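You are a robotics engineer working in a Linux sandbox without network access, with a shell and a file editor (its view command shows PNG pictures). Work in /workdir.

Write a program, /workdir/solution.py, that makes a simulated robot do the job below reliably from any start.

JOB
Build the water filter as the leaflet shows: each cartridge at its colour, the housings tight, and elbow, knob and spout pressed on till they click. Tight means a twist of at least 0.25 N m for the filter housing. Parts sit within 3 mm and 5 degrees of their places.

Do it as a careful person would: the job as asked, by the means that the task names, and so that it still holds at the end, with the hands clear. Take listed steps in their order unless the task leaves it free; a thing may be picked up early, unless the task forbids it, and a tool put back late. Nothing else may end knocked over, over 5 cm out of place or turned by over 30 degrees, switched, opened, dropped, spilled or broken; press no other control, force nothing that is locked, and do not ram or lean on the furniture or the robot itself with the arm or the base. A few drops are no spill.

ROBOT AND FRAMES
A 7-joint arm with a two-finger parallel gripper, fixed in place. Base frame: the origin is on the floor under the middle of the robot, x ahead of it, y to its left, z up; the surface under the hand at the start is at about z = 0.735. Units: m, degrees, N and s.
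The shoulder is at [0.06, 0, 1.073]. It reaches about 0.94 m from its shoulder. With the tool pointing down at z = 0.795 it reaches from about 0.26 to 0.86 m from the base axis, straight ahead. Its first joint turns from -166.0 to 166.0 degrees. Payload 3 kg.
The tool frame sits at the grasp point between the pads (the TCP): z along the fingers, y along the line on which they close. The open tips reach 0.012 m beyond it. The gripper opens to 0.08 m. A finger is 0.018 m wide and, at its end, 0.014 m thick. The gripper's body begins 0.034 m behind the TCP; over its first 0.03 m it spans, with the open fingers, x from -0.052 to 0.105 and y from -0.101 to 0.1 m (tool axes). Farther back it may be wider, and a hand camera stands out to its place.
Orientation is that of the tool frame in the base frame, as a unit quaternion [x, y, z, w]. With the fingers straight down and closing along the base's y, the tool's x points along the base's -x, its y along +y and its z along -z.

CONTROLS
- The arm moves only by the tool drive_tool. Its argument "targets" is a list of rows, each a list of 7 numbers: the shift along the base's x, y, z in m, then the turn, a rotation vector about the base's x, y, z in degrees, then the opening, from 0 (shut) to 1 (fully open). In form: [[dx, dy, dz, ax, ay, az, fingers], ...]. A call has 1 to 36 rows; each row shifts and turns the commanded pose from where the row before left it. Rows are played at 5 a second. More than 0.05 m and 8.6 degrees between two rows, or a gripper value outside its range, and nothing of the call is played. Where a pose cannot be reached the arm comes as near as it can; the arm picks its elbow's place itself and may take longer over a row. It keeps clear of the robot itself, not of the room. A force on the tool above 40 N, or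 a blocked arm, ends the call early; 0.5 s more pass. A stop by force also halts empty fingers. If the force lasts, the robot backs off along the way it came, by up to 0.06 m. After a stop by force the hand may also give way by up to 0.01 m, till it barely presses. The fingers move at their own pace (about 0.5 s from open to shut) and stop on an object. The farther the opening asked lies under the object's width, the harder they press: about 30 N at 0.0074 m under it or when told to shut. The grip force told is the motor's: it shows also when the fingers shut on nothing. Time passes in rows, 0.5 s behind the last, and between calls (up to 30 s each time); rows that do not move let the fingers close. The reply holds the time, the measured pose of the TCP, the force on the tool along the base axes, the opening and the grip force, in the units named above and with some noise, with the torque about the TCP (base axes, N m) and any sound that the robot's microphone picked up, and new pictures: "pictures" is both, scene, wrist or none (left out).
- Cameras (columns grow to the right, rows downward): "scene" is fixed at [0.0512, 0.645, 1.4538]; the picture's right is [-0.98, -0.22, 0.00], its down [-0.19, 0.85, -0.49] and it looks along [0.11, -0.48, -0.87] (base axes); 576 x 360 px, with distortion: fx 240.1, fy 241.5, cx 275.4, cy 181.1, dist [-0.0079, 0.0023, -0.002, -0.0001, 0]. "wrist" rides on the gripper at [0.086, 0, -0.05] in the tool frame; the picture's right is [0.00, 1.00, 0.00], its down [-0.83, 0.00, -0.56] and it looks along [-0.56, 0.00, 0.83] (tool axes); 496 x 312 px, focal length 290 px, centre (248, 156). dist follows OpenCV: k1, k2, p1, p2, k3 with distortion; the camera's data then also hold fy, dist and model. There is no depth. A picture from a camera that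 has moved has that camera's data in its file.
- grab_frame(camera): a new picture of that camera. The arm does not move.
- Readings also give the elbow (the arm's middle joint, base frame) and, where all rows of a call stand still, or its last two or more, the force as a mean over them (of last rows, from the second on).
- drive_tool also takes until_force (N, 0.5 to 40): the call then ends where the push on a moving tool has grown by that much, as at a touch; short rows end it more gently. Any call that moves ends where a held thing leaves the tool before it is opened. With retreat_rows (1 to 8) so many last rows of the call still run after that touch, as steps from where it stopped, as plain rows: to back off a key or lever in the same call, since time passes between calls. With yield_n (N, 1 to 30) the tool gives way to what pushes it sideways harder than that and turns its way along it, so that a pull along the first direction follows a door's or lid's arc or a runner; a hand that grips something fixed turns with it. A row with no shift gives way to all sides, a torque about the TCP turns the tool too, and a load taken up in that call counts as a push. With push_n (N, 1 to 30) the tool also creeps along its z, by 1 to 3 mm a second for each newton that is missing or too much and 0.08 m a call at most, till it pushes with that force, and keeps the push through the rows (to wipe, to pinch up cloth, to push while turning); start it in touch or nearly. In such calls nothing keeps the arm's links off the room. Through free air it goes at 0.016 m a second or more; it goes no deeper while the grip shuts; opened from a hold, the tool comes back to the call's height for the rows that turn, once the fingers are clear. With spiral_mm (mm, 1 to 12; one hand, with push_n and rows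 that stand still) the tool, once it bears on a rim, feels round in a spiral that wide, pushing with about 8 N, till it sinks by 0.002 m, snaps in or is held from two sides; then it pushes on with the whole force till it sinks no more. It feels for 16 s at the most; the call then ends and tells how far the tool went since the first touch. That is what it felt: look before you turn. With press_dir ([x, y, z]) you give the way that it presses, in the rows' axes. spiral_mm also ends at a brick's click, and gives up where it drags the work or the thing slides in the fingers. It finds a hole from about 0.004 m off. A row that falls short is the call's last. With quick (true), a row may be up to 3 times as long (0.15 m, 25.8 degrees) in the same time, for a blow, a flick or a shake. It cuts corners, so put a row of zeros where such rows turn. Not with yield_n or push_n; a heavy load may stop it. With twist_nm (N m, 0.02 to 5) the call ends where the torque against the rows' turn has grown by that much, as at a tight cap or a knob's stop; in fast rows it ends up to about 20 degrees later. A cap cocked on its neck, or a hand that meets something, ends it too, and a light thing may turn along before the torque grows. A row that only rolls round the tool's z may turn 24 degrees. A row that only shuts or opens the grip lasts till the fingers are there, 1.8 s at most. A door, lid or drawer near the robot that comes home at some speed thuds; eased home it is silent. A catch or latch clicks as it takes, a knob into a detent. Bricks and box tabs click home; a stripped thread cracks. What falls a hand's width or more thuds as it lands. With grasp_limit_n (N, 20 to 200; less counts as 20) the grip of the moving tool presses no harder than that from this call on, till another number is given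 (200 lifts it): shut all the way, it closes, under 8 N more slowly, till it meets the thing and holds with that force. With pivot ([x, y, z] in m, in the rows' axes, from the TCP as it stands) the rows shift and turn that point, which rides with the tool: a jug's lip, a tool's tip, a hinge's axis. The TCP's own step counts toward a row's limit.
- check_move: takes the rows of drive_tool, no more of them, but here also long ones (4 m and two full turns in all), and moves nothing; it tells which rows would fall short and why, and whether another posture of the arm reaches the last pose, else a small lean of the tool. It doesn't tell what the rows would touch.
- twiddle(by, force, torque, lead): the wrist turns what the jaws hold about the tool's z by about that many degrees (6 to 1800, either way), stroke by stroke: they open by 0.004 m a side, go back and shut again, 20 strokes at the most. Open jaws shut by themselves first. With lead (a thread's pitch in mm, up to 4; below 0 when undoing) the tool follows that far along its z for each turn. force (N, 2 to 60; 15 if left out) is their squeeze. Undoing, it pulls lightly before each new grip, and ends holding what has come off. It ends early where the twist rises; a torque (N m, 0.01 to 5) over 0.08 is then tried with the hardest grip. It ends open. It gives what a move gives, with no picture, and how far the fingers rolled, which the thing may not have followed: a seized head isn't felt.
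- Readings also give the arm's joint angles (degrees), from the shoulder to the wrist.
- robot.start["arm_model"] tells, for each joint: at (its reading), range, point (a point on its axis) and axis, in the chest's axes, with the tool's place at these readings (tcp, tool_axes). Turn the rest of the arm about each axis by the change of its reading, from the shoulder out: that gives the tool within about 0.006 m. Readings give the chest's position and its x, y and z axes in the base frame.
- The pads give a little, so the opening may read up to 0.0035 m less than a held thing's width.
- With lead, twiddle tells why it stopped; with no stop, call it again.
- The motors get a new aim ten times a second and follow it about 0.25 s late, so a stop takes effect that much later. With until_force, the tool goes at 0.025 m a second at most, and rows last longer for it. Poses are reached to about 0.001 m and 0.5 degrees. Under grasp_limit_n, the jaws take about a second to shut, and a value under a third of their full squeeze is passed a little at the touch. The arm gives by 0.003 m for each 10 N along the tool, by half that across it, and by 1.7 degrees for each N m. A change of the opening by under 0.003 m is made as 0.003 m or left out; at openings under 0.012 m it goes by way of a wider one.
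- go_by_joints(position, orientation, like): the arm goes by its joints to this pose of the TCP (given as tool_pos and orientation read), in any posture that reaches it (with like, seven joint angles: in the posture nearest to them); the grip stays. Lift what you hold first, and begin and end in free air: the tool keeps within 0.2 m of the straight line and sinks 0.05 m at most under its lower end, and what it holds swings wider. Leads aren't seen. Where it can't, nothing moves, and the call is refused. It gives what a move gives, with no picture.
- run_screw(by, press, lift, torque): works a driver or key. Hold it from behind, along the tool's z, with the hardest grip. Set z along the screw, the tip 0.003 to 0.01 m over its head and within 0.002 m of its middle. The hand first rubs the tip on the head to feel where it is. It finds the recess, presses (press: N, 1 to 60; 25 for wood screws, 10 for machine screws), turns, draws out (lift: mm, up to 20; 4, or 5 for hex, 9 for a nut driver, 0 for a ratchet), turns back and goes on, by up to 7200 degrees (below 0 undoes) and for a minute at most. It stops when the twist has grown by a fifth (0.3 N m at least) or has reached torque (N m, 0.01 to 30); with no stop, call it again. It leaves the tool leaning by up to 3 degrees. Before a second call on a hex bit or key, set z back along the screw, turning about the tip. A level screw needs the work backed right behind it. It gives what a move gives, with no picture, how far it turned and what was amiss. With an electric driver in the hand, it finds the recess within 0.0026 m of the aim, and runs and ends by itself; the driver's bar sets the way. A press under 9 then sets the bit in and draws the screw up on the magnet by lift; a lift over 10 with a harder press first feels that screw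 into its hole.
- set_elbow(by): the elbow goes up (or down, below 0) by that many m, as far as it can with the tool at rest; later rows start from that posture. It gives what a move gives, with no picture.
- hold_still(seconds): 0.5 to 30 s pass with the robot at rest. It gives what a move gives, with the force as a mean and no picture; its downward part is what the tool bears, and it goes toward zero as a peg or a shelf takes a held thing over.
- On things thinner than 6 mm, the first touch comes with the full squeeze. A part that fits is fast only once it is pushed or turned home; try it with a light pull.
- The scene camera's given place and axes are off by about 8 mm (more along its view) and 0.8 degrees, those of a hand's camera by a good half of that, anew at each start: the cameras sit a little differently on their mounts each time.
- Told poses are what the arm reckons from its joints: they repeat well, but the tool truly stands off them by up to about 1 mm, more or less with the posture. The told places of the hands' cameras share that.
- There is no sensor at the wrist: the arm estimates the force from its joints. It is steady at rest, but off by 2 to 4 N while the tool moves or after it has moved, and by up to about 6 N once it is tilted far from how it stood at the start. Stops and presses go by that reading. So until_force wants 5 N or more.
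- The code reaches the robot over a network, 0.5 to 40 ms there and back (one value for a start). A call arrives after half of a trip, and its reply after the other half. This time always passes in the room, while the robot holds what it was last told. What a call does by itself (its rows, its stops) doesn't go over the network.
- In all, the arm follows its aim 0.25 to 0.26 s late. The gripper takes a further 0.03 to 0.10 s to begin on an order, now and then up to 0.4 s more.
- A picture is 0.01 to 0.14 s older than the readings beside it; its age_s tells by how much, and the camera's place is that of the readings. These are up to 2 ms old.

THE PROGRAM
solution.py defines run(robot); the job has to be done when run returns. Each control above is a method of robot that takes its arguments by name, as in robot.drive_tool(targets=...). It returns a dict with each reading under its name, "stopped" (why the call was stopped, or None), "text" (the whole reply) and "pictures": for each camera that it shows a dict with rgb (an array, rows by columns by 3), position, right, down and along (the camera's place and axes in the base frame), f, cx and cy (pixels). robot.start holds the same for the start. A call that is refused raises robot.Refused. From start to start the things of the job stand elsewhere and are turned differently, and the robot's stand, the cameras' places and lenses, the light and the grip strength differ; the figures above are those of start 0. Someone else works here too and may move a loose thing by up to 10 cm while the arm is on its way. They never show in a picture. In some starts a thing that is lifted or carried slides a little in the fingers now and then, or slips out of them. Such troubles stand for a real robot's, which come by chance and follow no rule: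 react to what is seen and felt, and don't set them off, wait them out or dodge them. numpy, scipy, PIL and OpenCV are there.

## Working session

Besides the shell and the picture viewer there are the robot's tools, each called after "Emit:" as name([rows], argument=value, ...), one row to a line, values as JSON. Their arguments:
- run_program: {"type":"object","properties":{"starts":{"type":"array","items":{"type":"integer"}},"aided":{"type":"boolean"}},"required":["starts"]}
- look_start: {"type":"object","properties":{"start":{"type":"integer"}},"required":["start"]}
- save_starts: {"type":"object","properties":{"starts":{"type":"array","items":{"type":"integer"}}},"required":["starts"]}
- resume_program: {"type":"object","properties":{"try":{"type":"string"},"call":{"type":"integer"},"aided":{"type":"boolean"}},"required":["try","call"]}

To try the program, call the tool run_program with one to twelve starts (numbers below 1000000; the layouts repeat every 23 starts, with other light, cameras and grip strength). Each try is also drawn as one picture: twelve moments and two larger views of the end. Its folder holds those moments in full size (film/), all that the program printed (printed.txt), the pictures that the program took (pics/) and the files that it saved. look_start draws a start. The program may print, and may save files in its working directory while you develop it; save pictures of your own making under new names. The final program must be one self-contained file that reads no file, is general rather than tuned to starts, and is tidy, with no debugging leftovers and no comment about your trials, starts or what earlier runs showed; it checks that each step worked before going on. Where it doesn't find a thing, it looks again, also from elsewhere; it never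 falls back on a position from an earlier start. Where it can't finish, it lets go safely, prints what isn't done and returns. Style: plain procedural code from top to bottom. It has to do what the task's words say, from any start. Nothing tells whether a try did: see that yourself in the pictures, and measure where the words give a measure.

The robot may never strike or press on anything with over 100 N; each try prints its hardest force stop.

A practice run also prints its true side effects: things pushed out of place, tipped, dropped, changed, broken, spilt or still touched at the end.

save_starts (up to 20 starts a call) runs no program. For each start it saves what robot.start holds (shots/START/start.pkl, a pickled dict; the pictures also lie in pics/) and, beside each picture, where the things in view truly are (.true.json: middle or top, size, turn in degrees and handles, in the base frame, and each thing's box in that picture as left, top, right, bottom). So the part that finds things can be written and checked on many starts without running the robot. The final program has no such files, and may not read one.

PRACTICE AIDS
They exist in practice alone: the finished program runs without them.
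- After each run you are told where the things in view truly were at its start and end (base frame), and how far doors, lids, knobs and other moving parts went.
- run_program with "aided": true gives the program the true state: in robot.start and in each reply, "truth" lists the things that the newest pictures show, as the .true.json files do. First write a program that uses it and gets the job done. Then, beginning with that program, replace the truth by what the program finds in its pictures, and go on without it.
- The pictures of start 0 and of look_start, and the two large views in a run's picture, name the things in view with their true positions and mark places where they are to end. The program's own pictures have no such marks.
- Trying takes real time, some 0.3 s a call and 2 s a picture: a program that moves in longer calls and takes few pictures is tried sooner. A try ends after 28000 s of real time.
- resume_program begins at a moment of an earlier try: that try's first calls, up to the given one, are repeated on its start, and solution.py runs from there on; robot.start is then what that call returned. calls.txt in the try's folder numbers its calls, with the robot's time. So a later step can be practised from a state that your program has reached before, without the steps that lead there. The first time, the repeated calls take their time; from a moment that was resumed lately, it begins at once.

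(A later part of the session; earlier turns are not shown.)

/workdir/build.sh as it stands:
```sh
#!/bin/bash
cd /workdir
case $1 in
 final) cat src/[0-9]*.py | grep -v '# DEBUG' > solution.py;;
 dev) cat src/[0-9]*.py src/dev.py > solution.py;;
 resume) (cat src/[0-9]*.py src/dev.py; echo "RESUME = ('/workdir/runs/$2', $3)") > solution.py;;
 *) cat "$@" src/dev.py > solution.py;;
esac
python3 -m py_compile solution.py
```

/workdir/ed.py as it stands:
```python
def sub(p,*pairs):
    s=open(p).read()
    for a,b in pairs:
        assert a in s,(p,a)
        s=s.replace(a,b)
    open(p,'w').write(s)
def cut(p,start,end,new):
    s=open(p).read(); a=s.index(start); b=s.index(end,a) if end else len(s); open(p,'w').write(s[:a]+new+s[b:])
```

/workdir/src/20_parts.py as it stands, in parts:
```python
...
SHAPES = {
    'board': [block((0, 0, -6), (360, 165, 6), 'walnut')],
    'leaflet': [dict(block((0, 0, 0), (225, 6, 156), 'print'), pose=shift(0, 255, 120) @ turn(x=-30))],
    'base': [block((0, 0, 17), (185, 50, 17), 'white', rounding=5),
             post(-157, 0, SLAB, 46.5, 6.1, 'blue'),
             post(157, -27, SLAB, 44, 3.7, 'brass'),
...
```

```bash
cd /workdir && cat src/70_planning.py src/80_handling.py
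```

```text
# ---------------------------------------------------------------------------- planning

SEAL_SQUEEZE = 36.0
KEYED = ('elbow', 'spout')


def holds(places, yaws, tilts, width, backs=(0,), cost=0.0, steepest=-1, frame=np.eye(4)):
    """Ways to hold a part; those that lean no more than steepest will do for fitting it."""
    return [{'pose': shift(*place) @ frame @ turn(z=yaw) @ turn(y=tilt) @ DOWN @ shift(z=-back), 'width': width,
             'cost': cost + back / 10, 'final': abs(tilt) <= steepest and not back}
            for place in places for yaw in yaws for tilt in tilts for back in backs]


def ways_to_hold(kind):
    near, far = range(-25, 26, 5), [tilt for tilt in range(-140, 141, 10) if abs(tilt) > 25]
    if kind == 'seal':
        return (holds([(0, 0, 3.5)], [0], range(-20, 21, 5), 55, steepest=20) +
                holds([(0, 0, 13.5)], [0], range(-10, 11, 5), 55, cost=3, steepest=10))
    if kind in CARTRIDGES:
        return (holds([(0, 0, 79)], [0], [*near, *far], 33.4, (0, 4), steepest=40) +
                holds([(0, 0, 64), (0, 0, 49), (0, 0, 18)], [0], far, 33.4, (0, 4), cost=0.2))
    if kind == 'housing':
        return (holds([(0, 0, 103)], [0], near, 52, steepest=25) +
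                holds([(0, 0, 92), (0, 0, 33)], [0], far, 52, (0, 5), cost=0.6) +
                holds([(0, 0, 11)], [0], [tilt for tilt in far if abs(tilt) > 90], 57, (0, 5), cost=1) +
                holds([(0, 0, 75), (0, 0, 58)], [0], far, 52, (0, 5)))
    if kind == 'knob':
        return (holds([(0, 0, 14.5), (0, 0, 16.5)], [0], range(-40, 41, 5), 26.4, steepest=40) +
                holds([(0, 0, 10), (0, 0, 16)], [0], far, 26.4, (0, 4), cost=1))
    if kind == 'elbow':
        yaws = [side + yaw for side in (0, 180) for yaw in range(-30, 31, 10)]
        return (holds([(0, 0, 24.5)], yaws, range(-55, 56, 5), 26, steepest=55) +
                holds([(-5.5, 0, 23.6)], (-90, 90), range(-120, 121, 5), 37, (1, 4), cost=0.5) +
                holds([(0, 0, 15.5)], (0, 180), range(-30, 31, 10), 31, (2.5, 4), cost=0.5, frame=turn(x=90)) +
                holds([(0, 0, 15.5)], (0, 180), range(-30, 31, 10), 31, (2.5, 4), cost=0.5, frame=turn(x=-90)))
    arc = [(0, -35 + 35 * np.cos(a), 130 + 35 * np.sin(a)) for a in np.radians((70, 90))]
    return holds(arc, (-90, 90), range(-35, 36, 5), 10, steepest=35)


def grips_for(kind):
    """The ways to hold a part in which the hand doesn't foul it; one for fitting also has to show its foot."""
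    grips, shape = [], SHAPES[kind]
    for grip in ways_to_hold(kind):
        pads = np.stack(grid((-9, -4, 0, 4, 9), np.array([-1, 1]) * (grip['width'] / 2 + 2), range(-20, 13, 4)), 1)
        palm, fingers = [gaps(carry(grip['pose'], points), shape).min() for points in (BODY_POINTS, pads)]
        camera = grip['pose'] @ CAMERA_MOUNT
        foot = (shape[0]['half'][0] + 1) * unit(camera[:3, 3] * [1, 1, 0])
        shown = angle_between(foot - camera[:3, 3], camera[:3, 2]) < 25.5 and not hidden(camera[:3, 3], foot[None], shape, 0)[0]
        if palm > 4.5 and fingers > 0.1:
            grips.append(dict(grip, final=grip['final'] and (shown or kind == 'elbow')))
    return {key: np.array([grip[key] for grip in grips]) for key in grips[0]}


def raised(tools, distance):
    """Tool poses drawn back as nearly upward as the part between the fingers allows."""
    closing = tools[..., :3, 1]
    return shift(*(distance * unit(UP - closing[..., 2:] * closing)).T) @ tools


def in_the_way(job, part):
    """What the hand has to miss when it grips a part; lying parts count as thinner, since they roll aside."""
    rolling = [thing for thing in things_but(job, part) if thing['kind'] in LENGTHS and abs(thing['pose'][2, 2]) < 0.3]
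    thinner = [dict(solid, half=(solid['half'][0] - 2.5, solid['half'][1])) for solid in solids_of(rolling)]
    return obstacles(job, part, *rolling) + thinner


def efforts(tools, widths, solids, lift):
    """How awkward it is to grip or let go at each tool pose and to rise from it; infinite where it can't be done."""
    shape, widths = tools.shape[:-2], np.broadcast_to(widths, tools.shape[:-2]).ravel()
    tools = tools.reshape(-1, 4, 4)
    tilt, slope = angle_between(tools[:, :3, 2], -UP), np.abs(tools[:, 2, 1])
    load = np.maximum(strain(tools), strain(shift(z=lift) @ tools))
    costs = np.full(len(tools), np.inf)
    for width in np.unique(widths):
        chosen = np.flatnonzero((widths == width) & (load < 0.95) & (tilt < 95) & (slope < 0.5))
        tips = np.vstack([finger_points(width + 7), finger_points(width)])
        if len(chosen):
            fingers = clearance(tools[chosen], solids, tips)
            chosen, fingers = chosen[fingers > 0.7], fingers[fingers > 0.7]
        if len(chosen):
            body = np.min([clearance(raised(tools[chosen], d), solids, BODY_POINTS) for d in (0, 40)], 0)
            costs[chosen] = np.where(body > 3.5, 1.5 * ramp(body, 14, 3) + ramp(fingers, 5, 0), np.inf)
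    costs += 2 * load ** 2 + (tilt / 60) ** 2 + 4 * slope + np.abs(posture(tools)['roll']) / 400
    return costs.reshape(shape)


def alike_poses(kind, pose):
    """All the poses in which a part would look the same."""
    if kind in KEYED:
        return pose[None]
    if abs(pose[2, 2]) < 0.9:
        pose = pose @ turn(z=heading(pose[2, :3]))
    poses = pose @ SPINS
    return np.vstack([poses, poses @ shift(z=LENGTHS[kind]) @ turn(x=180)]) if kind in (*CARTRIDGES, 'seal') else poses


def free_spots(job, part):
    """Level, open places on the board or the table before it, the handiest first."""
    spots = carry(first_of(job, 'board')['pose'], np.stack(grid(np.arange(-400, 401, 40), np.arange(-290, 100, 30), [0]), 1))
    around = spots[:, None] + 65 * SPINS[::4, :3, 0]
    heights = ground_height(job, around.reshape(-1, 3)).reshape(len(spots), -1)
    spots[:, 2], around[..., 2] = heights[:, 0], heights
    masks = [view['free'] for view in job['survey']]
    wood = belief(job, job['survey'], masks, 'pine', around).min(1)
    room = gaps(spots, solids_of(things_but(job, part, first_of(job, 'board'))))
    usable = (np.ptp(heights, axis=1) < 1) & (room > 70) & ((heights[:, 0] > TABLE) | (wood > 0.35))
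    costs = np.abs(np.hypot(*(spots - SHOULDER)[:, :2].T) - 520) - 2 * np.minimum(room, 190)
    chosen = []
    for spot in spots[usable][np.argsort(costs[usable])]:
        if all(np.linalg.norm(spot - other) > 130 for other in chosen):
            chosen.append(spot)
    return chosen[:3]


def stops_for(job, part, spot):
    """Lots of poses in which a part can be put down at a spot, the best lot first; alike poses share a row."""
    if part['kind'] == 'spout':
        return [(first_of(job, 'stand')['pose'] @ shift(z=12.5) @ SPINS)[:, None]]
    ways = [shift(*spot) @ way for way in resting_ways(part['kind'])[:3]]
    if part['kind'] == 'elbow':
        on_rim = [ways[0][::2] @ shift(z=2.7) @ turn(x=lean) for lean in (-12, 12)]
        return [poses[:, None] for poses in (ways[0], np.vstack(on_rim), np.vstack(ways[1:])[::2])]
    return [(ways[0] @ SPINS)[None]] + [way[::2, None] @ turn(z=[0, 180]) for way in ways[1:]]


def plan_move(job, part, seat, lift):
    """The best way to bring a part to its seat, or else to a stop from which it can be taken further; or None."""
    kind, solids = part['kind'], in_the_way(job, part)
    grips, poses = grips_for(kind), alike_poses(kind, part['pose'])
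    tools, widths, final = poses[:, None] @ grips['pose'], grips['width'], grips['final']
    picking = efforts(tools, widths, solids, 40) + grips['cost']
    rest = first_of(job, 'rest')
    if kind == 'seal' and gaps(middle_of(part), solids_of([rest])) < 8:
        picking[(np.abs(tools[..., :3, 1] @ rest['pose'][:3, 0]) > 0.08) & (grips['pose'][:, 2, 3] < 12)] = np.inf
    if not np.isfinite(picking).any():
        return None
    seats = alike_poses(kind, seat)[:len(SPINS)]
    placing = np.full((len(seats), len(final)), np.inf)
    placing[:, final] = efforts(seats[:, None] @ grips['pose'][final], widths[final], solids, lift)
    ahead, goals, direct, tables = placing.min(0), seats[placing.argmin(0)], final.copy(), []
    for stops in [stops for spot in free_spots(job, part) for stops in stops_for(job, part, spot)]:
        if (picking + ahead).min() < 6 + 5 * len(tables):
            break
        tables.append((stops, efforts(stops[:, :, None] @ grips['pose'], widths, solids, 40)))
        for stops, table in tables * 3:
            onward = (table + grips['cost'] + ahead).min((1, 2), keepdims=True)
            through = (table + onward + 2).reshape(-1, len(final))
            better = through.min(0) < ahead
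            ahead[better], direct[better] = through.min(0)[better], False
            goals[better] = stops.reshape(-1, 4, 4)[through.argmin(0)[better]]
    spin, index = np.unravel_index(np.argmin(picking + ahead), picking.shape)
    plan = {'cost': picking[spin, index] + ahead[index], 'part': part, 'pose': poses[spin], 'tool': tools[spin, index],
            'width': widths[index], 'goal': goals[index], 'direct': direct[index]}
    return plan if np.isfinite(plan['cost']) else None


# ---------------------------------------------------------------------------- handling parts

TOUCH = 7.0


def lowest_point(part):
    return min(skin(piece, 0.01)[:, 2].min() for piece in solids_of([part]))


def opening_for(job, part, tool, width):
    """The widest opening around a part that the things next to it leave room for."""
    solids, plays = in_the_way(job, part), (22, 16, 11, 7)
    rooms = [clearance(tool[None], solids, finger_points(width + play))[0] for play in plays]
    return width + next(play for play, room in zip(plays, rooms) if room >= min(rooms[-1] - 0.5, 7))


def standoff(job, part, tool):
    """How far the tool has to be raised for the fingers to pass well over a part."""
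    top = max(skin(piece, 0.01)[:, 2].max() for piece in solids_of([part]))
    return max(top - carry(tool, finger_points(job['opening']))[:, 2].min(), 0) + 18


def still_there(job, part):
    """Checks in a new picture, if the part is in view, that it hasn't been moved."""
    view, others, seen = take_picture(job), dict(job, things=things_but(job, part)), dict(part)
    if len(visible_outline(part, obstacles(job, part), view, camera_of(job, view))[0]) < 20:
        print('   still_there: not in view')  # DEBUG
        return True
    edges = fit(others, [view], [seen], [3, 3, 0.01, 0.01, 0.01, 0.01], (7, 5, 3, 2))[0]
    print('   still_there', round(edges, 2), round(rate(others, [view], seen), 2), middle_of(seen) - middle_of(part))  # DEBUG
    return rate(others, [view], seen) > 0.06 and np.linalg.norm(middle_of(seen) - middle_of(part)) < 5


def let_go(job):
    """Opens the fingers and draws the hand up from the part."""
    part, dropped = job['held'], lost_hold(job)
    job['held'] = None
    if dropped:
        print('!! dropped', part['kind'], SPY.n)  # DEBUG
        place = middle_of(part)
        part['pose'] = shift(*place[:2], ground_height(job, place[None])[0])
    set_opening(job, opening_for(job, part, job['aim'], job['width']))
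    move_straight(job, raised(job['aim'], standoff(job, part, job['aim'])), pace=12)


def pick_up(job, plan):
    """Grips a part as planned and lifts it; tells whether it is then held."""
    part, tool, width = plan['part'], plan['tool'], plan['width']
    set_opening(job, opening_for(job, part, tool, width))
    above = raised(tool, standoff(job, part, tool))
    if not travel(job, above) or not still_there(job, part):
        return False
    move_straight(job, tool, pace=4, until_force=TOUCH)
    short = carry(inverse(tool_pose(job)), tool[:3, 3])
    if np.linalg.norm(short) > 2.5:
        print('!! pick_up: touched early', part['kind'], SPY.n, short, job['reply']['contact_force'])  # DEBUG
        move_straight(job, above, pace=12)
        return False
    set_opening(job, width + 1)
    reached = set_opening(job, SEAL_SQUEEZE if part['kind'] == 'seal' else 0)
    print('   gripped', round(reached, 1), job['reply']['gripper_force'])  # DEBUG
    job.update(held=part, grip=shift(short[0], 0, short[2]) @ inverse(tool) @ plan['pose'], width=width)
    lift = plan['pose'][:3, 2] if part['kind'] == 'spout' else UP
    if lost_hold(job) or reached > width + 4 or move_straight(job, shift(*32 * lift) @ job['aim'], 8, until_force=15):
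        print('!! pick_up: bad grip', part['kind'], SPY.n, reached, job['reply']['stopped'])  # DEBUG
        let_go(job)
    return bool(job['held']) and not lost_hold(job)


def measure_grip(job, view):
    """Takes from a picture how the held part really sits between the fingers."""
    part, tool = job['held'], view['tool']
    part['pose'] = before = tool @ job['grip']
    supple = part['kind'] == 'seal'
    edges = edge_merit(job, view, part)

    def merit(poses):
        colours = likeness(job, [view], [view['free']], part['kind'], poses, 2)
        return edges(poses) + 0.5 * colours - (0.002 if supple else 0.006) * separation(poses, before)
    slid = dict(part)
    polish(slid, merit, [2.5, 0.2, 3.5, 2 * supple, 7 if supple else 3, 0], tool, 300)
    gain = np.diff(merit(np.array([before, slid['pose']])))[0]
    if gain > 0.06:
        part['pose'] = slid['pose']
    leeway = [1.5, 0.3, 1.5, 2, 4, 0.1] if supple else [0.4, 0.15, 0.6, 0.2, 0.4, 0.2]
    found = fit(job, [view], [part], leeway, (2.5, 2, 1.5), [tool])[0]
    print('   measure_grip', round(found, 2), 'gain', round(gain, 2), *step_between(inverse(tool) @ before, inverse(tool) @ part['pose']))  # DEBUG
    job['grip'] = inverse(tool) @ part['pose']


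def tool_for(job, pose, height=0.0):
    """The tool pose that holds the part at a height over a pose."""
    return shift(z=height) @ pose @ inverse(job['grip'])


def lower(job, goal, height, force=TOUCH, pace=2.0):
    """Lowers the held part towards a height over a pose till it touches; tells the height that it got to."""
    move_straight(job, tool_for(job, goal, height), pace=pace, until_force=force)
    print('   lower', round(job['held']['pose'][2, 3] - goal[2, 3], 1), job['held']['pose'][:2, 3] - goal[:2, 3], job['reply']['contact_force'], (job['reply']['stopped'] or '')[:150])  # DEBUG
    return job['held']['pose'][2, 3] - goal[2, 3]


def reachable(job, tool):
    """Whether the hand, as it grips now, can take up a pose."""
    points = np.vstack([BODY_POINTS, finger_points(job['width'])])
    return strain(tool) < 1.1 and clearance(tool[None], obstacles(job), points)[0] > -1


def put_down(job, goal):
    """Sets the held part down at a free place and lets go of it; tells whether that worked."""
    if not travel(job, tool_for(job, goal, 35)):
        return False
    measure_grip(job, take_picture(job))
    if not reachable(job, tool_for(job, goal)) or not travel(job, tool_for(job, goal, 30)):
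        return False
    if lower(job, goal, 8, pace=5) < 10:
        lower(job, goal, -8)
    if lost_hold(job) or not job['reply']['stopped']:
        return False
    let_go(job)
    return True


def put_aside(job):
    """Frees the hand: sets the held part down at a free place, or else right below where it is."""
    part = job['held']
    for stops in [stops for spot in free_spots(job, part) for stops in stops_for(job, part, spot)]:
        goals = stops.reshape(-1, 4, 4)
        costs = efforts(goals @ inverse(job['grip']), job['width'], obstacles(job), 35)
        if lost_hold(job) or np.isfinite(costs.min()) and put_down(job, goals[np.argmin(costs)]):
            break
    if job['held'] and not lost_hold(job):
        move_straight(job, shift(z=TABLE - lowest_point(part) - 5) @ job['aim'], pace=3, until_force=TOUCH)
    if job['held']:
        let_go(job)
```

```bash
cd /workdir && cat src/85_fitting.py src/90_run.py src/dev.py
```

```text
# ---------------------------------------------------------------------------- fitting parts to the base

SEAT_HEIGHTS = {'seal': SLAB, 'housing': 40.0, 'elbow': SLAB, 'knob': SLAB, 'spout': SLAB, **dict.fromkeys(CARTRIDGES, BOSS_TOP)}
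# Heights of a part's foot over its seat: where it is checked on the way down, where it has entered, where it is let go.
WAYS_DOWN = {'seal': ((54, 28), 13.5, 13), 'housing': ((122, 22), 16, 7.5), 'elbow': ((23,), 9.5, 0),
             'knob': ((20,), 7, 0), 'spout': ((28,), 13, 0), **dict.fromkeys(CARTRIDGES, ((32,), 11, 0))}
SNAPPING = ('elbow', 'knob', 'spout')
FEELERS = [(0, 0), (1.4, 0), (-1.4, 0), (0, 1.4), (0, -1.4), (2.8, 0), (-2.8, 0), (1.5, 1.8), (-1.5, -1.8), (1.5, -1.8),
           (-1.5, 1.8), (4.2, 0), (-4.2, 0)]
THREAD_PITCH, THREAD_ANGLE, TIGHT = 3.0, 1080.0, 0.4


def base_seen(job, views):
    """The base's pose as pictures show it; None if they don't show it about where it was thought to be."""
    seen, others = dict(job['base']), dict(job, things=things_but(job, job['base']))
    edges = fit(others, views, [seen], [1, 1, 0.2, 0.01, 0.01, 0.3], (5, 3, 2, 1.5))[0]
    print('   base_seen', round(edges, 2), *step_between(job['base']['pose'], seen['pose']))  # DEBUG
    return seen['pose'] if edges > 0.35 and separation(seen['pose'], job['base']['pose']) < 4 else None


def centre_on_stub(job, view, goal):
    """A pose on the base, shifted to where a close picture shows the stub or boss that it is meant for."""
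    pieces = [dict(piece, edges='top' if piece['colour'] == 'white' else 'sides foot top') for piece in SHAPES['base'][1:]
              if np.linalg.norm((job['base']['pose'] @ piece['pose'] - goal)[:2, 3]) < 10]
    stub = dict(job['base'], shape=pieces[:1])
    edges = fit(dict(job, things=[]), [view], [stub], [1, 1, 0.01, 0.01, 0.01, 0.01], (5, 3, 2, 1.5))[0]
    print('   stub', round(edges, 2), step_between(job['base']['pose'], stub['pose'])[0])  # DEBUG
    return stub['pose'] @ inverse(job['base']['pose']) @ goal if edges > 0.45 else goal


def line_up(job, seat, wary):
    """Brings the held part to just over its seat, checking the grip and the base; gives the pose to aim at, or None."""
    kind = job['held']['kind']
    heights, _, release = WAYS_DOWN[kind]
    goals = alike_poses(kind, job['base']['pose'] @ seat)[:len(SPINS)]
    goal = goals[np.argmin(efforts(tool_for(job, goals, release), job['width'], obstacles(job), heights[0] - release))]
    if not reachable(job, tool_for(job, goal, release)) or not travel(job, tool_for(job, goal, heights[0])):
        print('!! line_up: not reachable', kind, SPY.n)  # DEBUG
        return None
    for height in heights:
        if height < heights[0] and lower(job, goal, height, pace=4) > height + 3 or lost_hold(job):
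            return None
        view = take_picture(job)
        if kind != 'seal' or height < heights[0]:
            measure_grip(job, view)
        if wary and height == heights[0] and base_seen(job, [past_held(job, view)]) is None:
            print('!! base not seen', kind, SPY.n)  # DEBUG
            locate(job, job['base'])
            return None
        if kind in (*SNAPPING, 'seal') and height == heights[0]:
            goal = centre_on_stub(job, past_held(job, view), goal)
        if not reachable(job, tool_for(job, goal, release)):
            print('!! line_up: not reachable after measuring', kind, SPY.n)  # DEBUG
            return None
        move_straight(job, tool_for(job, goal, height), pace=5)
    return goal


def over_rim(job, goal):
    """Lowers a seal a little way over its boss, and looks that it has stayed level, as it does if it clears the rim."""
    if lower(job, goal, 13.5) > 15.5:
        return False
    measure_grip(job, take_picture(job))
    return angle_between(job['held']['pose'][:3, 2], goal[:3, 2]) < 4


def feel_in(job, goal):
    """Lowers the held part onto its stub, trying places close by if it lands on the rim; gives the pose that took it."""
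    kind = job['held']['kind']
    heights, entered, release = WAYS_DOWN[kind]
    across = turn(z=heading(job['aim'][:3, 1]) - 90)
    for number, offset in enumerate(FEELERS):
        trial = shift(*carry(across, (*offset, 0))) @ goal
        if number:
            rise(job, max(heights[-1] - 4 - (job['held']['pose'] - goal)[2, 3], 4))
            if kind == 'seal' or number % 4 == 1:
                measure_grip(job, take_picture(job))
            move_straight(job, tool_for(job, trial, heights[-1] - 4))
        if (kind != 'seal' or over_rim(job, trial)) and lower(job, trial, release - 7) < entered:
            return None if lost_hold(job) else trial
        if lost_hold(job):
            break
    return None


def press_home(job, goal):
    """Presses the held part down till it clicks."""
    for force in (22, 30, 36):
        if 'snap' not in job['sounds'] and not lost_hold(job):
            lower(job, goal, -16, force, pace=1.0)
    return 'snap' in job['sounds']


def insert(job, seat):
    """Puts the held part on its seat, and presses it on if it has to click; tells whether that worked."""
    for attempt in range(3):
        job['sounds'] = ''
        goal = line_up(job, seat, attempt == 0)
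        goal = goal if goal is None else feel_in(job, goal)
        if goal is not None and (job['held']['kind'] not in SNAPPING or press_home(job, goal)):
            return True
        print('!! insert failed', job['held']['kind'], SPY.n)  # DEBUG
        if lost_hold(job) or rise(job, 25, until_force=15):
            break
    return False


def plan_stroke(job, housing, axis):
    """The grip and the angles, from first to last, of the longest stroke with which a housing can be turned."""
    angles, tilts = np.arange(0, -720, -5), np.arange(-24, 25, 4)
    grips = shift(z=103) @ turn(y=tilts) @ DOWN
    costs = efforts((axis @ turn(z=angles[:72]))[:, None] @ grips, 56, obstacles(job, housing), 10)
    strokes = []
    for grip, tilt, column in zip(grips, tilts, np.tile(costs, (2, 1)).T):
        for first in range(72):
            count = min(np.argmax(np.r_[column[first:], np.inf] > 2.6), 29)
            rolls = posture(axis @ turn(z=angles[first:first + max(count, 1)]) @ grip)['roll']
            if count > 4 and np.abs(np.diff(rolls)).max() < 30:
                strokes.append((5 * count - 2 * abs(tilt) - 20 * column[first:first + count].mean(), grip,
                                angles[first], angles[first + count - 1]))
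    return max(strokes, key=lambda stroke: stroke[0])[1:] if strokes else None


def screw(job, angle, pace):
    """Turns the hand clockwise down the thread till the twist rises; tells how far it turned."""
    before, count = job['aim'], int(np.ceil(angle / pace))
    drive(job, [(-UP * angle / count * THREAD_PITCH / 360, -UP * angle / count)] * count, twist_nm=TIGHT)
    return -step_between(before, job['aim'])[1][2]


def screw_tight(job, housing, seat):
    """Screws a housing down stroke by stroke, till two grips in a row meet the twist; tells whether it got tight."""
    axis = job['base']['pose'] @ seat
    stroke = plan_stroke(job, housing, axis)
    if stroke is None:
        return False
    grip, first, last = stroke
    print('   stroke', first, last, grip[:3, 2])  # DEBUG
    start, turned, stops = axis @ turn(z=first) @ grip, 0.0, 0
    set_opening(job, 64)
    if not travel(job, shift(z=55) @ start):
        return False
    blocked = move_straight(job, shift(z=THREAD_ANGLE * THREAD_PITCH / 360) @ start, pace=5, until_force=TOUCH)
    while not blocked and stops < 2 and turned < THREAD_ANGLE + 720 and abs(set_opening(job, 0) - 52) < 4:
        quick = 0 if stops else np.clip(THREAD_ANGLE - 25 - turned, 0, first - last)
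        done = screw(job, quick, 7) if quick else 0
        if not (quick and job['reply']['stopped']) and quick < first - last:
            done += screw(job, first - last - quick, 1.5 if turned < THREAD_ANGLE + 60 else 2.5)
        turned += done
        met = 'torque' in (job['reply']['stopped'] or '')
        stops = met * (1 + stops * (done < 15))
        print('   turned', round(turned), job['reply']['torque'], job['reply']['contact_force'], (job['reply']['stopped'] or '')[:60])  # DEBUG
        set_opening(job, 64)
        trust_readings(job, 0.2)
        if stops < 2:
            blocked = move_straight(job, shift(z=max(THREAD_ANGLE - turned, 0) * THREAD_PITCH / 360) @ start)
    set_opening(job, 64)
    rise(job, 50)
    return stops == 2


def inspect(job, part, seat):
    """Looks whether a part sits well on its seat, and leaves it with the pose in which it is seen."""
    kind, base = part['kind'], job['base']
    part['pose'] = base['pose'] @ seat
    views = observe(job, part, 300 if LENGTHS[kind] > 50 else 220, 2, carry(part['pose'], UP * min(LENGTHS[kind] / 2, 60)))
    seen = base_seen(job, views)
    seen = base['pose'] if seen is None else seen
    base['pose'] = shift(*0.4 * (seen - base['pose'])[:2, 3]) @ base['pose']
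    place, starts = seen @ seat, list(shift(z=[0, 6, 12]))
    if kind == 'seal':
        starts += list(shift(z=11) @ SPINS[::6] @ turn(y=20))
    options, others = [dict(part, pose=place @ start) for start in starts], dict(job, things=things_but(job, part))
    scores = np.array([fit(others, views, [option], [2, 2, 4, 2, 2, 4], (6, 4, 3, 2, 1.5), [place])[0] for option in options])
    best = np.argmax(scores - 0.04 * (np.arange(len(scores)) > 0))
    part['pose'] = options[best]['pose']
    print('   inspect', scores, round(rate(job, views, part), 2), *step_between(place, part['pose']))  # DEBUG
    askew = [angle_between(part['pose'][:3, axis], place[:3, axis]) for axis in ((0, 2) if kind in KEYED else (2,))]
    return scores[best] > 0.45 and np.linalg.norm((part['pose'] - place)[:3, 3]) < 2.8 and max(askew) < 4


def finish(job, part, seat):
    """Tightens a part that has been put on its seat, if it is a housing, and tells whether it then sits well."""
    for _ in range(2):
        firm = part['kind'] != 'housing' or screw_tight(job, part, seat)
        if inspect(job, part, seat) and firm:
            return True
        print('!! finish: not well', part['kind'], SPY.n, firm)  # DEBUG
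    return False


def join_base(job, part, seat):
    """From now on a fitted part counts as a piece of the base."""
    firm = part['kind'] in ('housing', 'knob', 'elbow')
    pieces = [dict(piece, pose=seat @ piece['pose'], edges=piece['edges'] * firm) for piece in part['shape']]
    job['base']['shape'] = job['base']['shape'] + pieces
    job['things'] = things_but(job, part)


# ---------------------------------------------------------------------------- the job

STEPS = ([('seal', x, 0) for x in BOSSES], [(kind, x, 0) for kind, x in zip(CARTRIDGES, BOSSES)],
         [('housing', x, 0) for x in BOSSES], [('elbow', -157, 0)], [('knob', 157, -27)], [('spout', 157, 24)])


def seat_of(task):
    kind, x, y = task
    return shift(x, y, SEAT_HEIGHTS[kind])


def plan_task(job, task, part):
    heights, _, release = WAYS_DOWN[task[0]]
    return plan_move(job, part, job['base']['pose'] @ seat_of(task) @ shift(z=release), heights[0] - release)


def easiest(job, tasks):
    """Of the tasks left in a step and the loose parts for them, the pair that is easiest to do now."""
    firsts = {task[0]: task for task in reversed(tasks)}
    pairs = [(firsts[thing['kind']], thing) for thing in job['things'] if thing['kind'] in firsts]
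    plans = [plan_task(job, *pair) for pair in pairs]
    return pairs[np.argmin([(plan['cost'] if plan else 100) + 50 * pair[1].get('failures', 0) for plan, pair in zip(plans, pairs)])]


def install(job, task, part):
    """Finds a part, takes it to its seat by way of any stops that it needs, and checks it there."""
    seat = seat_of(task)
    for _ in range(6):
        plan = plan_task(job, task, part) if locate(job, part) else None
        show_plan(job, task, part, plan)  # DEBUG
        if plan is None:
            return False
        if pick_up(job, plan):
            if not plan['direct']:
                put_down(job, plan['goal'])
            elif insert(job, seat):
                let_go(job)
                if finish(job, part, seat):
                    join_base(job, part, seat)
                    return True
        if job['held']:
            put_aside(job)
    return False


def build(job):
    """Does the steps in their order; tells what is left undone."""
    if not survey(job):
        return [task for step in STEPS for task in step]
    for number, step in enumerate(STEPS):
        tasks, failures = list(step), 0
        while tasks and failures < 4:
            task, part = easiest(job, tasks)
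            if install(job, task, part):
                tasks.remove(task)
            else:
                part['failures'] = part.get('failures', 0) + 1
                failures += 1
        if tasks:
            return tasks + [task for later in STEPS[number + 1:] for task in later]
    return []


def run(robot):
    job = {'robot': robot, 'reply': robot.start, 'opening': 80.0, 'held': None, 'sounds': '', 'mount': CAMERA_MOUNT,
           'things': []}
    job['aim'] = home = tool_pose(job)
    left = build(job)
    set_opening(job, 80)
    travel(job, home)
    if left:
        print('Not done:', ', '.join(kind for kind, _, _ in left))
    else:
        print('The water filter is built.')
# ---- development hook
import pickle as _pickle, traceback as _tb, time as _time
_run = run
np.set_printoptions(precision=2, suppress=True, linewidth=200)
class _Spy:
    def __init__(s, robot):
        s._r = robot; s.start = robot.start; s.Refused = robot.Refused; s.log = []; s.n = 0; s.truth = {}; s.last = robot.start; s.trace = open('trace.txt', 'w', buffering=1)
    def __getattr__(s, name):
        def call(**kw):
            r = getattr(s._r, name)(**kw); s.n += 1
            if 'tool_pos' in r: s.last = r
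            if 'tool_pos' in r:
                rows = np.array(kw.get('targets', np.zeros((0, 7)))); tot = rows.sum(0)
                s.trace.write(f"{s.n} {len(rows)}r d{np.round(tot[:3]*1000,1)} a{np.round(tot[3:6],1)} o{rows[-1,6]*80 if len(rows) else 0:.0f} { {k:v for k,v in kw.items() if k!='targets'} or ''} -> p{np.round(np.array(r['tool_pos'])*1000,1)} q{np.round(r['joint angles']).astype(int)} f{r['contact_force']} w{r['gripper_width']*1000:.1f} g{r['gripper_force']} {(r['stopped'] or '')[:70]} {r.get('heard') or ''}\n")
            if r.get('stopped') and 'until_force' not in kw and 'twist_nm' not in kw: print(f'   [call {s.n} {name} stopped: {r["stopped"][:200]}]', s.last['tool_pos'], s.last['joint angles'])
            if r.get('heard'): print(f'   [call {s.n} heard {r["heard"]}]')
            if r.get('pictures'):
                s.log.append(dict(call=s.n, t=s.last['t'], tool_pos=s.last['tool_pos'], orientation=s.last['orientation'], joints=s.last['joint angles'], width=s.last['gripper_width'], pictures=r['pictures'], truth=r.get('truth', [])))
            return r
        return call
def run(robot):
    global SPY
    SPY = _Spy(robot); t0 = _time.process_time()
    import contextlib
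    with open('out.txt', 'w') as f, contextlib.redirect_stdout(f):
        try: _run(SPY) if not globals().get('RESUME') else _resume(SPY)
        except Exception: print('CRASH', _tb.format_exc())
    print(''.join(l[:200] for l in open('out.txt') if l.startswith(('CRASH', 'Not done', 'The water', '!!'))), end='')
    print('cpu', round(_time.process_time() - t0), 'calls', SPY.n, 'pictures', len(SPY.log), 't', SPY.last['t'])
    _pickle.dump(SPY.log, open('log.pkl', 'wb'))
_KIND={'filter base':'base','housing seal':'seal','sediment cartridge':'sediment','carbon cartridge':'carbon','mineral cartridge':'mineral','filter housing':'housing','spout':'spout','tap knob':'knob','inlet elbow':'elbow','seal rest':'rest','walnut pastry board':'board','spout stand':'stand'}
_MID={'base':(0,0,36),'seal':(0,0,3),'sediment':(0,0,49),'carbon':(0,0,49),'mineral':(0,0,49),'housing':(0,0,61),'spout':(0,-31,85.5),'knob':(0,0,9.5),'elbow':(-5.5,0,16)}
def _err(th):
    T=[t for l in SPY.log[-3:] for t in l['truth'] if _KIND.get(t['name'])==th['kind']]
    if not T: return ''
    c=carry(th['pose'],_MID[th['kind']]); t=min(T[::-1],key=lambda t:np.linalg.norm(np.array(t['centre'])*1000-c))
    return f"err {c-np.array(t['centre'])*1000} yaw {wrap(heading(th['pose'][:3,0])-t['yaw']):.1f}"
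def show_plan(job, task, part, plan):
    s=f"[{SPY.n} p{len(SPY.log)}] {task} at {middle_of(part).round()} {_err(part)} "
    if plan:
        g=inverse(plan['pose'])@plan['tool']
        s+=f"cost {plan['cost']:.1f} tilt {np.degrees(np.arctan2(g[2,0],-g[2,2])):.0f} h {g[2,3]:.0f} yaw {heading(g[:3,1])-90:.0f} "+('direct' if plan['direct'] else f"stop {plan['goal'][:3,3].round()} up {plan['goal'][2,2]:.2f}")
    print(s if plan else s+'NO PLAN')
    _pickle.dump({k:v for k,v in job.items() if k not in ('robot','reply','survey')},open(f'job{SPY.n}.pkl','wb'))
def _resume(robot):
    global survey
    folder, call = RESUME; SPY.n = call
    state = _pickle.load(open(f'{folder}/job{call}.pkl', 'rb'))
    views = [read_picture(dict(l, gripper_width=l['width'])) for l in _pickle.load(open(state.get('source', folder) + '/log.pkl', 'rb'))[:12]]
    def survey(job):
        job.update(state, survey=views, source=state.get('source', folder)); return True
    for step in STEPS:
        done = [p for p in state['base']['shape'][len(SHAPES['base']):]]
        step[:] = [t for t in step if not any(p['half'] == SHAPES[t[0]][0]['half'] and np.linalg.norm(p['pose'][:2, 3] - t[1:]) < 1 for p in done)]
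    _run(robot)
```

```bash
cd /workdir && python3 - <<'E'
from ed import *
sub('src/80_handling.py',("    if gain > 0.06:\n","    if gain > (0.3 if part['kind'] in ('knob', 'elbow') else 0.06):\n"))
E
grep -n "^\[" runs/019_start2/out.txt | tail -12; ./build.sh resume 019_start2 592; ls runs | tail -5
```

```text
237:[702 p174] ('spout', 157, 24) at [868. 312. 847.] err [0.03 0.55 0.08] yaw 1.0 cost 0.4 tilt -15 h 165 yaw 90 direct
240:[711 p178] ('spout', 157, 24) at [868. 312. 847.] err [ 0.04  0.73 -0.12] yaw 1.1 cost 0.4 tilt -15 h 165 yaw 90 direct
243:[720 p182] ('spout', 157, 24) at [868. 312. 847.] err [-0.22  0.46  0.37] yaw 1.7 cost 0.4 tilt -15 h 165 yaw 90 direct
246:[729 p186] ('spout', 157, 24) at [868. 312. 847.] err [ 0.08  0.82 -0.2 ] yaw 1.0 cost 0.4 tilt -15 h 165 yaw 90 direct
249:[738 p190] ('spout', 157, 24) at [868. 312. 847.] err [-0.11  0.7   0.3 ] yaw 1.2 cost 0.4 tilt -15 h 165 yaw 90 direct
252:[747 p194] ('spout', 157, 24) at [868. 312. 847.] err [-0.11  0.62  0.13] yaw 1.3 cost 0.4 tilt -15 h 165 yaw 90 direct
255:[756 p198] ('spout', 157, 24) at [868. 312. 847.] err [ 0.06  0.64 -0.36] yaw 1.3 cost 0.4 tilt -15 h 165 yaw 90 direct
258:[765 p202] ('spout', 157, 24) at [868. 312. 847.] err [-0.26  0.61 -0.07] yaw 1.3 cost 0.4 tilt -15 h 165 yaw 90 direct
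261:[774 p206] ('spout', 157, 24) at [868. 312. 847.] err [-0.11  0.72  0.13] yaw 1.3 cost 0.4 tilt -15 h 165 yaw 90 direct
264:[783 p210] ('spout', 157, 24) at [868. 312. 847.] err [-0.14  0.49  0.19] yaw 1.7 cost 0.4 tilt -15 h 165 yaw 90 direct
267:[792 p214] ('spout', 157, 24) at [868. 312. 847.] err [-0.    0.59  0.04] yaw 0.9 cost 0.4 tilt -15 h 165 yaw 90 direct
270:[801 p218] ('spout', 157, 24) at [868. 312. 847.] err [ 0.06  0.68 -0.02] yaw 1.3 cost 0.4 tilt -15 h 165 yaw 90 direct
016_start4
016_start9
017_start2
018_start2
019_start2
```

Emit:
resume_program(try="019_start2", call=592, aided=true)

```text
start 2: the program ran to its end; ended at 1277 s after 0 calls; force stops 0; side effects: none; picture: runs/020_start2/film.png
truly, at the start (base frame, m): filter base middle [0.651, 0.495, 0.783], turned -45.0 degrees; housing seal middle [0.443, 0.511, 0.762], turned -45.0 degrees; sediment cartridge middle [0.843, 0.134, 0.784], turned -116.0 degrees; housing seal middle [0.506, 0.449, 0.762], turned -45.0 degrees; carbon cartridge middle [0.73, 0.205, 0.796], turned -114.0 degrees; housing seal middle [0.568, 0.387, 0.762], turned -45.0 degrees; mineral cartridge middle [0.68, 0.109, 0.784], turned -41.0 degrees; filter housing middle [0.366, 0.785, 0.768], turned 135.0 degrees; filter housing middle [0.421, 0.616, 0.808], turned -45.0 degrees; filter housing middle [0.321, 0.566, 0.774], turned -28.0 degrees; spout middle [0.841, 0.308, 0.845], turned -85.0 degrees; tap knob middle [0.665, 0.283, 0.756], turned -45.0 degrees; inlet elbow middle [0.63, 0.326, 0.763], turned -135.0 degrees
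truly, at the end (base frame, m): filter base middle [0.651, 0.494, 0.783], turned -45.0 degrees; housing seal middle [0.714, 0.43, 0.784], turned -160.0 degrees; sediment cartridge middle [0.587, 0.558, 0.848], turned -80.0 degrees; housing seal middle [0.588, 0.559, 0.784], turned -131.0 degrees; carbon cartridge middle [0.651, 0.495, 0.848], turned -94.0 degrees; housing seal middle [0.651, 0.495, 0.784], turned 70.0 degrees; mineral cartridge middle [0.715, 0.431, 0.848], turned 104.0 degrees; filter housing middle [0.651, 0.494, 0.848], turned 167.0 degrees; filter housing middle [0.587, 0.558, 0.848], turned -63.0 degrees; filter housing middle [0.715, 0.431, 0.848], turned 61.0 degrees; spout middle [0.837, 0.311, 0.844], turned -90.0 degrees; tap knob middle [0.743, 0.364, 0.791], turned -64.0 degrees; inlet elbow middle [0.536, 0.61, 0.797], turned -46.0 degrees; spout stand middle [0.877, 0.311, 0.762], turned -45.0 degrees; walnut pastry board middle [0.622, 0.467, 0.741], turned -45.0 degrees; leaflet middle [0.813, 0.657, 0.868], turned -45.0 degrees
CRASH Traceback (most recent call last):
cpu 0 calls 592 pictures 0 t 1276.5
```

```bash
cd /workdir && cat runs/020_start2/out.txt | tail -20; ls runs/019_start2/*.pkl | head -50
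```

```text
                                                       ~~~~~~~^^^^^
  File "solution.py", line 1590, in _resume
    _run(robot)
    ~~~~^^^^^^^
  File "solution.py", line 1529, in run
    left = build(job)
  File "solution.py", line 1514, in build
    task, part = easiest(job, tasks)
                 ~~~~~~~^^^^^^^^^^^^
  File "solution.py", line 1483, in easiest
    return pairs[np.argmin([(plan['cost'] if plan else 100) + 50 * pair[1].get('failures', 0) for plan, pair in zip(plans, pairs)])]
                 ~~~~~~~~~^^^^^^^^^^^^^^^^^^^^^^^^^^^^^^^^^^^^^^^^^^^^^^^^^^^^^^^^^^^^^^^^^^^^^^^^^^^^^^^^^^^^^^^^^^^^^^^^^^^^^^^^^
    return _wrapfunc(a, 'argmin', axis=axis, out=out, **kwds)
    return _wrapit(obj, method, *args, **kwds)
    result = getattr(arr, method)(*args, **kwds)
ValueError: attempt to get argmin of an empty sequence

runs/019_start2/job107.pkl
runs/019_start2/job177.pkl
runs/019_start2/job200.pkl
runs/019_start2/job224.pkl
runs/019_start2/job247.pkl
runs/019_start2/job31.pkl
runs/019_start2/job314.pkl
runs/019_start2/job335.pkl
runs/019_start2/job402.pkl
runs/019_start2/job423.pkl
runs/019_start2/job490.pkl
runs/019_start2/job510.pkl
runs/019_start2/job534.pkl
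runs/019_start2/job592.pkl
runs/019_start2/job601.pkl
runs/019_start2/job610.pkl
runs/019_start2/job619.pkl
runs/019_start2/job628.pkl
runs/019_start2/job637.pkl
runs/019_start2/job647.pkl
runs/019_start2/job656.pkl
runs/019_start2/job665.pkl
runs/019_start2/job674.pkl
runs/019_start2/job683.pkl
runs/019_start2/job692.pkl
runs/019_start2/job702.pkl
runs/019_start2/job711.pkl
runs/019_start2/job720.pkl
runs/019_start2/job729.pkl
runs/019_start2/job738.pkl
runs/019_start2/job747.pkl
runs/019_start2/job756.pkl
runs/019_start2/job765.pkl
runs/019_start2/job774.pkl
runs/019_start2/job783.pkl
runs/019_start2/job792.pkl
runs/019_start2/job801.pkl
runs/019_start2/job81.pkl
runs/019_start2/log.pkl
```

```bash
cd /workdir && python3 - <<'E'
from ed import *
sub('src/dev.py',("p['half'] == SHAPES[t[0]][0]['half'] and","p['colour'] == SHAPES[t[0]][0]['colour'] and abs(p['half'][0] - SHAPES[t[0]][0]['half'][0]) < 2 and"))
E
./build.sh resume 019_start2 592
```

```text
(no output)
```

Emit:
resume_program(try="019_start2", call=592, aided=true)

```text
start 2: the program ran to its end; ended at 1544 s after 116 calls; force stops 0; side effects: none; picture: runs/021_start2/film.png
truly, at the start (base frame, m): filter base middle [0.651, 0.495, 0.783], turned -45.0 degrees; housing seal middle [0.443, 0.511, 0.762], turned -45.0 degrees; sediment cartridge middle [0.843, 0.134, 0.784], turned -116.0 degrees; housing seal middle [0.506, 0.449, 0.762], turned -45.0 degrees; carbon cartridge middle [0.73, 0.205, 0.796], turned -114.0 degrees; housing seal middle [0.568, 0.387, 0.762], turned -45.0 degrees; mineral cartridge middle [0.68, 0.109, 0.784], turned -41.0 degrees; filter housing middle [0.366, 0.785, 0.768], turned 135.0 degrees; filter housing middle [0.421,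 0.616, 0.808], turned -45.0 degrees; filter housing middle [0.321, 0.566, 0.774], turned -28.0 degrees; spout middle [0.841, 0.308, 0.845], turned -85.0 degrees; tap knob middle [0.665, 0.283, 0.756], turned -45.0 degrees; inlet elbow middle [0.63, 0.326, 0.763], turned -135.0 degrees
truly, at the end (base frame, m): filter base middle [0.651, 0.494, 0.783], turned -45.0 degrees; housing seal middle [0.714, 0.431, 0.784], turned -160.0 degrees; sediment cartridge middle [0.587, 0.558, 0.848], turned -80.0 degrees; housing seal middle [0.588, 0.559, 0.784], turned -131.0 degrees; carbon cartridge middle [0.651, 0.495, 0.848], turned -94.0 degrees; housing seal middle [0.651, 0.495, 0.784], turned 70.0 degrees; mineral cartridge middle [0.715, 0.431, 0.848], turned 105.0 degrees; filter housing middle [0.651, 0.494, 0.848], turned 167.0 degrees; filter housing middle [0.587, 0.558, 0.848], turned -63.0 degrees; filter housing middle [0.715, 0.431, 0.848], turned 61.0 degrees; spout middle [0.757, 0.378, 0.867], turned -45.0 degrees; tap knob middle [0.743, 0.364, 0.791], turned -64.0 degrees; inlet elbow middle [0.536, 0.61, 0.797], turned -46.0 degrees; spout stand middle [0.876, 0.311, 0.762], turned -45.0 degrees; walnut pastry board middle [0.622, 0.467, 0.741], turned -45.0 degrees; leaflet middle [0.813, 0.657, 0.868], turned -45.0 degrees
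The water filter is built.
cpu 10 calls 708 pictures 47 t 1544.2
```

```bash
cd /workdir && cat runs/021_start2/out.txt | cut -c1-220; cat runs/021_start2/printed.txt | tail -5
```

```text
   find_again spout 25 [0.05, 0.46, 0.34] moved [-0.72 -0.31  2.47]
[598 p3] ('spout', 157, 24) at [867. 312. 847.] err [-0.51  0.67 -0.3 ] yaw -0.1 cost 0.4 tilt -15 h 165 yaw 90 direct
   still_there 0.73 0.31 [ 6.11 -0.24 -0.  ]
   find_again spout 25 [0.04, 0.41, 0.27] moved [0.46 0.57 0.06]
[607 p7] ('spout', 157, 24) at [868. 312. 847.] err [-0.05  0.56 -0.22] yaw 1.1 cost 0.4 tilt -15 h 165 yaw 90 direct
   still_there 0.51 0.19 [ 5.24  0.42 -0.  ]
   find_again spout 25 [0.03, 0.4, 0.27] moved [-0.17  0.04 -0.06]
[616 p11] ('spout', 157, 24) at [868. 312. 847.] err [-0.22  0.62 -0.27] yaw 1.1 cost 0.4 tilt -15 h 165 yaw 90 direct
   still_there 0.55 0.25 [9.08 0.32 0.  ]
   find_again spout 25 [0.03, 0.41, 0.27] moved [ 0.21 -0.22  0.29]
[625 p15] ('spout', 157, 24) at [868. 312. 847.] err [-0.01  0.58  0.  ] yaw 0.8 cost 0.4 tilt -15 h 165 yaw 90 direct
   still_there 0.65 0.27 [ 5.52  0.29 -0.  ]
   find_again spout 25 [0.03, 0.39, 0.26] moved [-0.05  0.12 -0.01]
[634 p19] ('spout', 157, 24) at [868. 312. 847.] err [-0.06  0.48  0.02] yaw 1.2 cost 0.4 tilt -15 h 165 yaw 90 direct
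   still_there 0.51 0.22 [9.18 0.86 0.  ]
   find_again spout 25 [0.05, 0.3, 0.25] moved [-0.08  0.28 -0.27]
[643 p23] ('spout', 157, 24) at [868. 312. 847.] err [-0.14  0.62 -0.26] yaw 1.4 cost 0.4 tilt -15 h 165 yaw 90 direct
   still_there 0.52 0.2 [9.15 0.72 0.  ]
   find_again spout 25 [0.05, 0.39, 0.26] moved [-0.03 -0.29  0.19]
[652 p27] ('spout', 157, 24) at [868. 312. 847.] err [-0.17  0.73 -0.07] yaw 0.7 cost 0.4 tilt -15 h 165 yaw 90 direct
   still_there 0.59 0.26 [ 6.3   0.17 -0.  ]
   find_again spout 25 [0.05, 0.39, 0.24] moved [ 0.14  0.15 -0.03]
[661 p31] ('spout', 157, 24) at [868. 312. 847.] err [-0.03  0.68 -0.12] yaw 1.0 cost 0.4 tilt -15 h 165 yaw 90 direct
   still_there 0.46 0.19 [ 6.79  0.57 -0.  ]
   find_again spout 25 [0.03, 0.36, 0.29] moved [ 0.28  0.06 -0.31]
[670 p35] ('spout', 157, 24) at [868. 312. 847.] err [ 0.25  0.64 -0.37] yaw 1.2 cost 0.4 tilt -15 h 165 yaw 90 direct
   still_there 0.48 0.21 [ 6.68  0.71 -0.  ]
   find_again spout 25 [0.04, 0.34, 0.24] moved [-0.11  0.18  0.12]
[679 p39] ('spout', 157, 24) at [868. 312. 847.] err [ 0.14  0.82 -0.24] yaw 1.2 cost 0.4 tilt -15 h 165 yaw 90 direct
   still_there 0.57 0.21 [ 6.26  0.42 -0.  ]
   find_again spout 25 [0.02, 0.38, 0.26] moved [-0.17 -0.24 -0.08]
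[688 p43] ('spout', 157, 24) at [868. 312. 847.] err [-0.03  1.04 -0.35] yaw 0.4 cost 0.4 tilt -15 h 165 yaw 90 direct
   still_there 0.75 0.31 [ 4.2   0.06 -0.  ]
   gripped 9.4 43.1
   measure_grip 0.73 gain 0.01 [-0.62  0.17  0.23] [-0.05 -0.17  0.05]
   base_seen 0.71 [ 0.55 -0.12  0.04] [-0.    0.    0.08]
   stub 0.35 [ 0.37 -0.51 -0.  ]
   lower 1.3 [ 0.06 -0.47] [0.2, 1.6, -1.2] stopped in row 18: the force on the tool changed by as much as was asked; the commanded pose now lies on the row's line, as far along as the tool got
   [call 700 heard snap]
   lower 0.2 [ 1.27 -0.45] [-2.7, -2.1, -1.0] stopped in row 17: the force on the tool changed by as much as was asked; the commanded pose now lies on the row's line, as far along as the tool got
   base_seen 0.77 [ 0.65 -0.27  0.15] [ 0.    0.   -0.27]
   inspect [0.65 0.68 0.57] 0.25 [ 0.24  0.67 -0.17] [ 0.45  0.12 -0.08]
The water filter is built.
The water filter is built.
cpu 10 calls 708 pictures 47 t 1544.2
```

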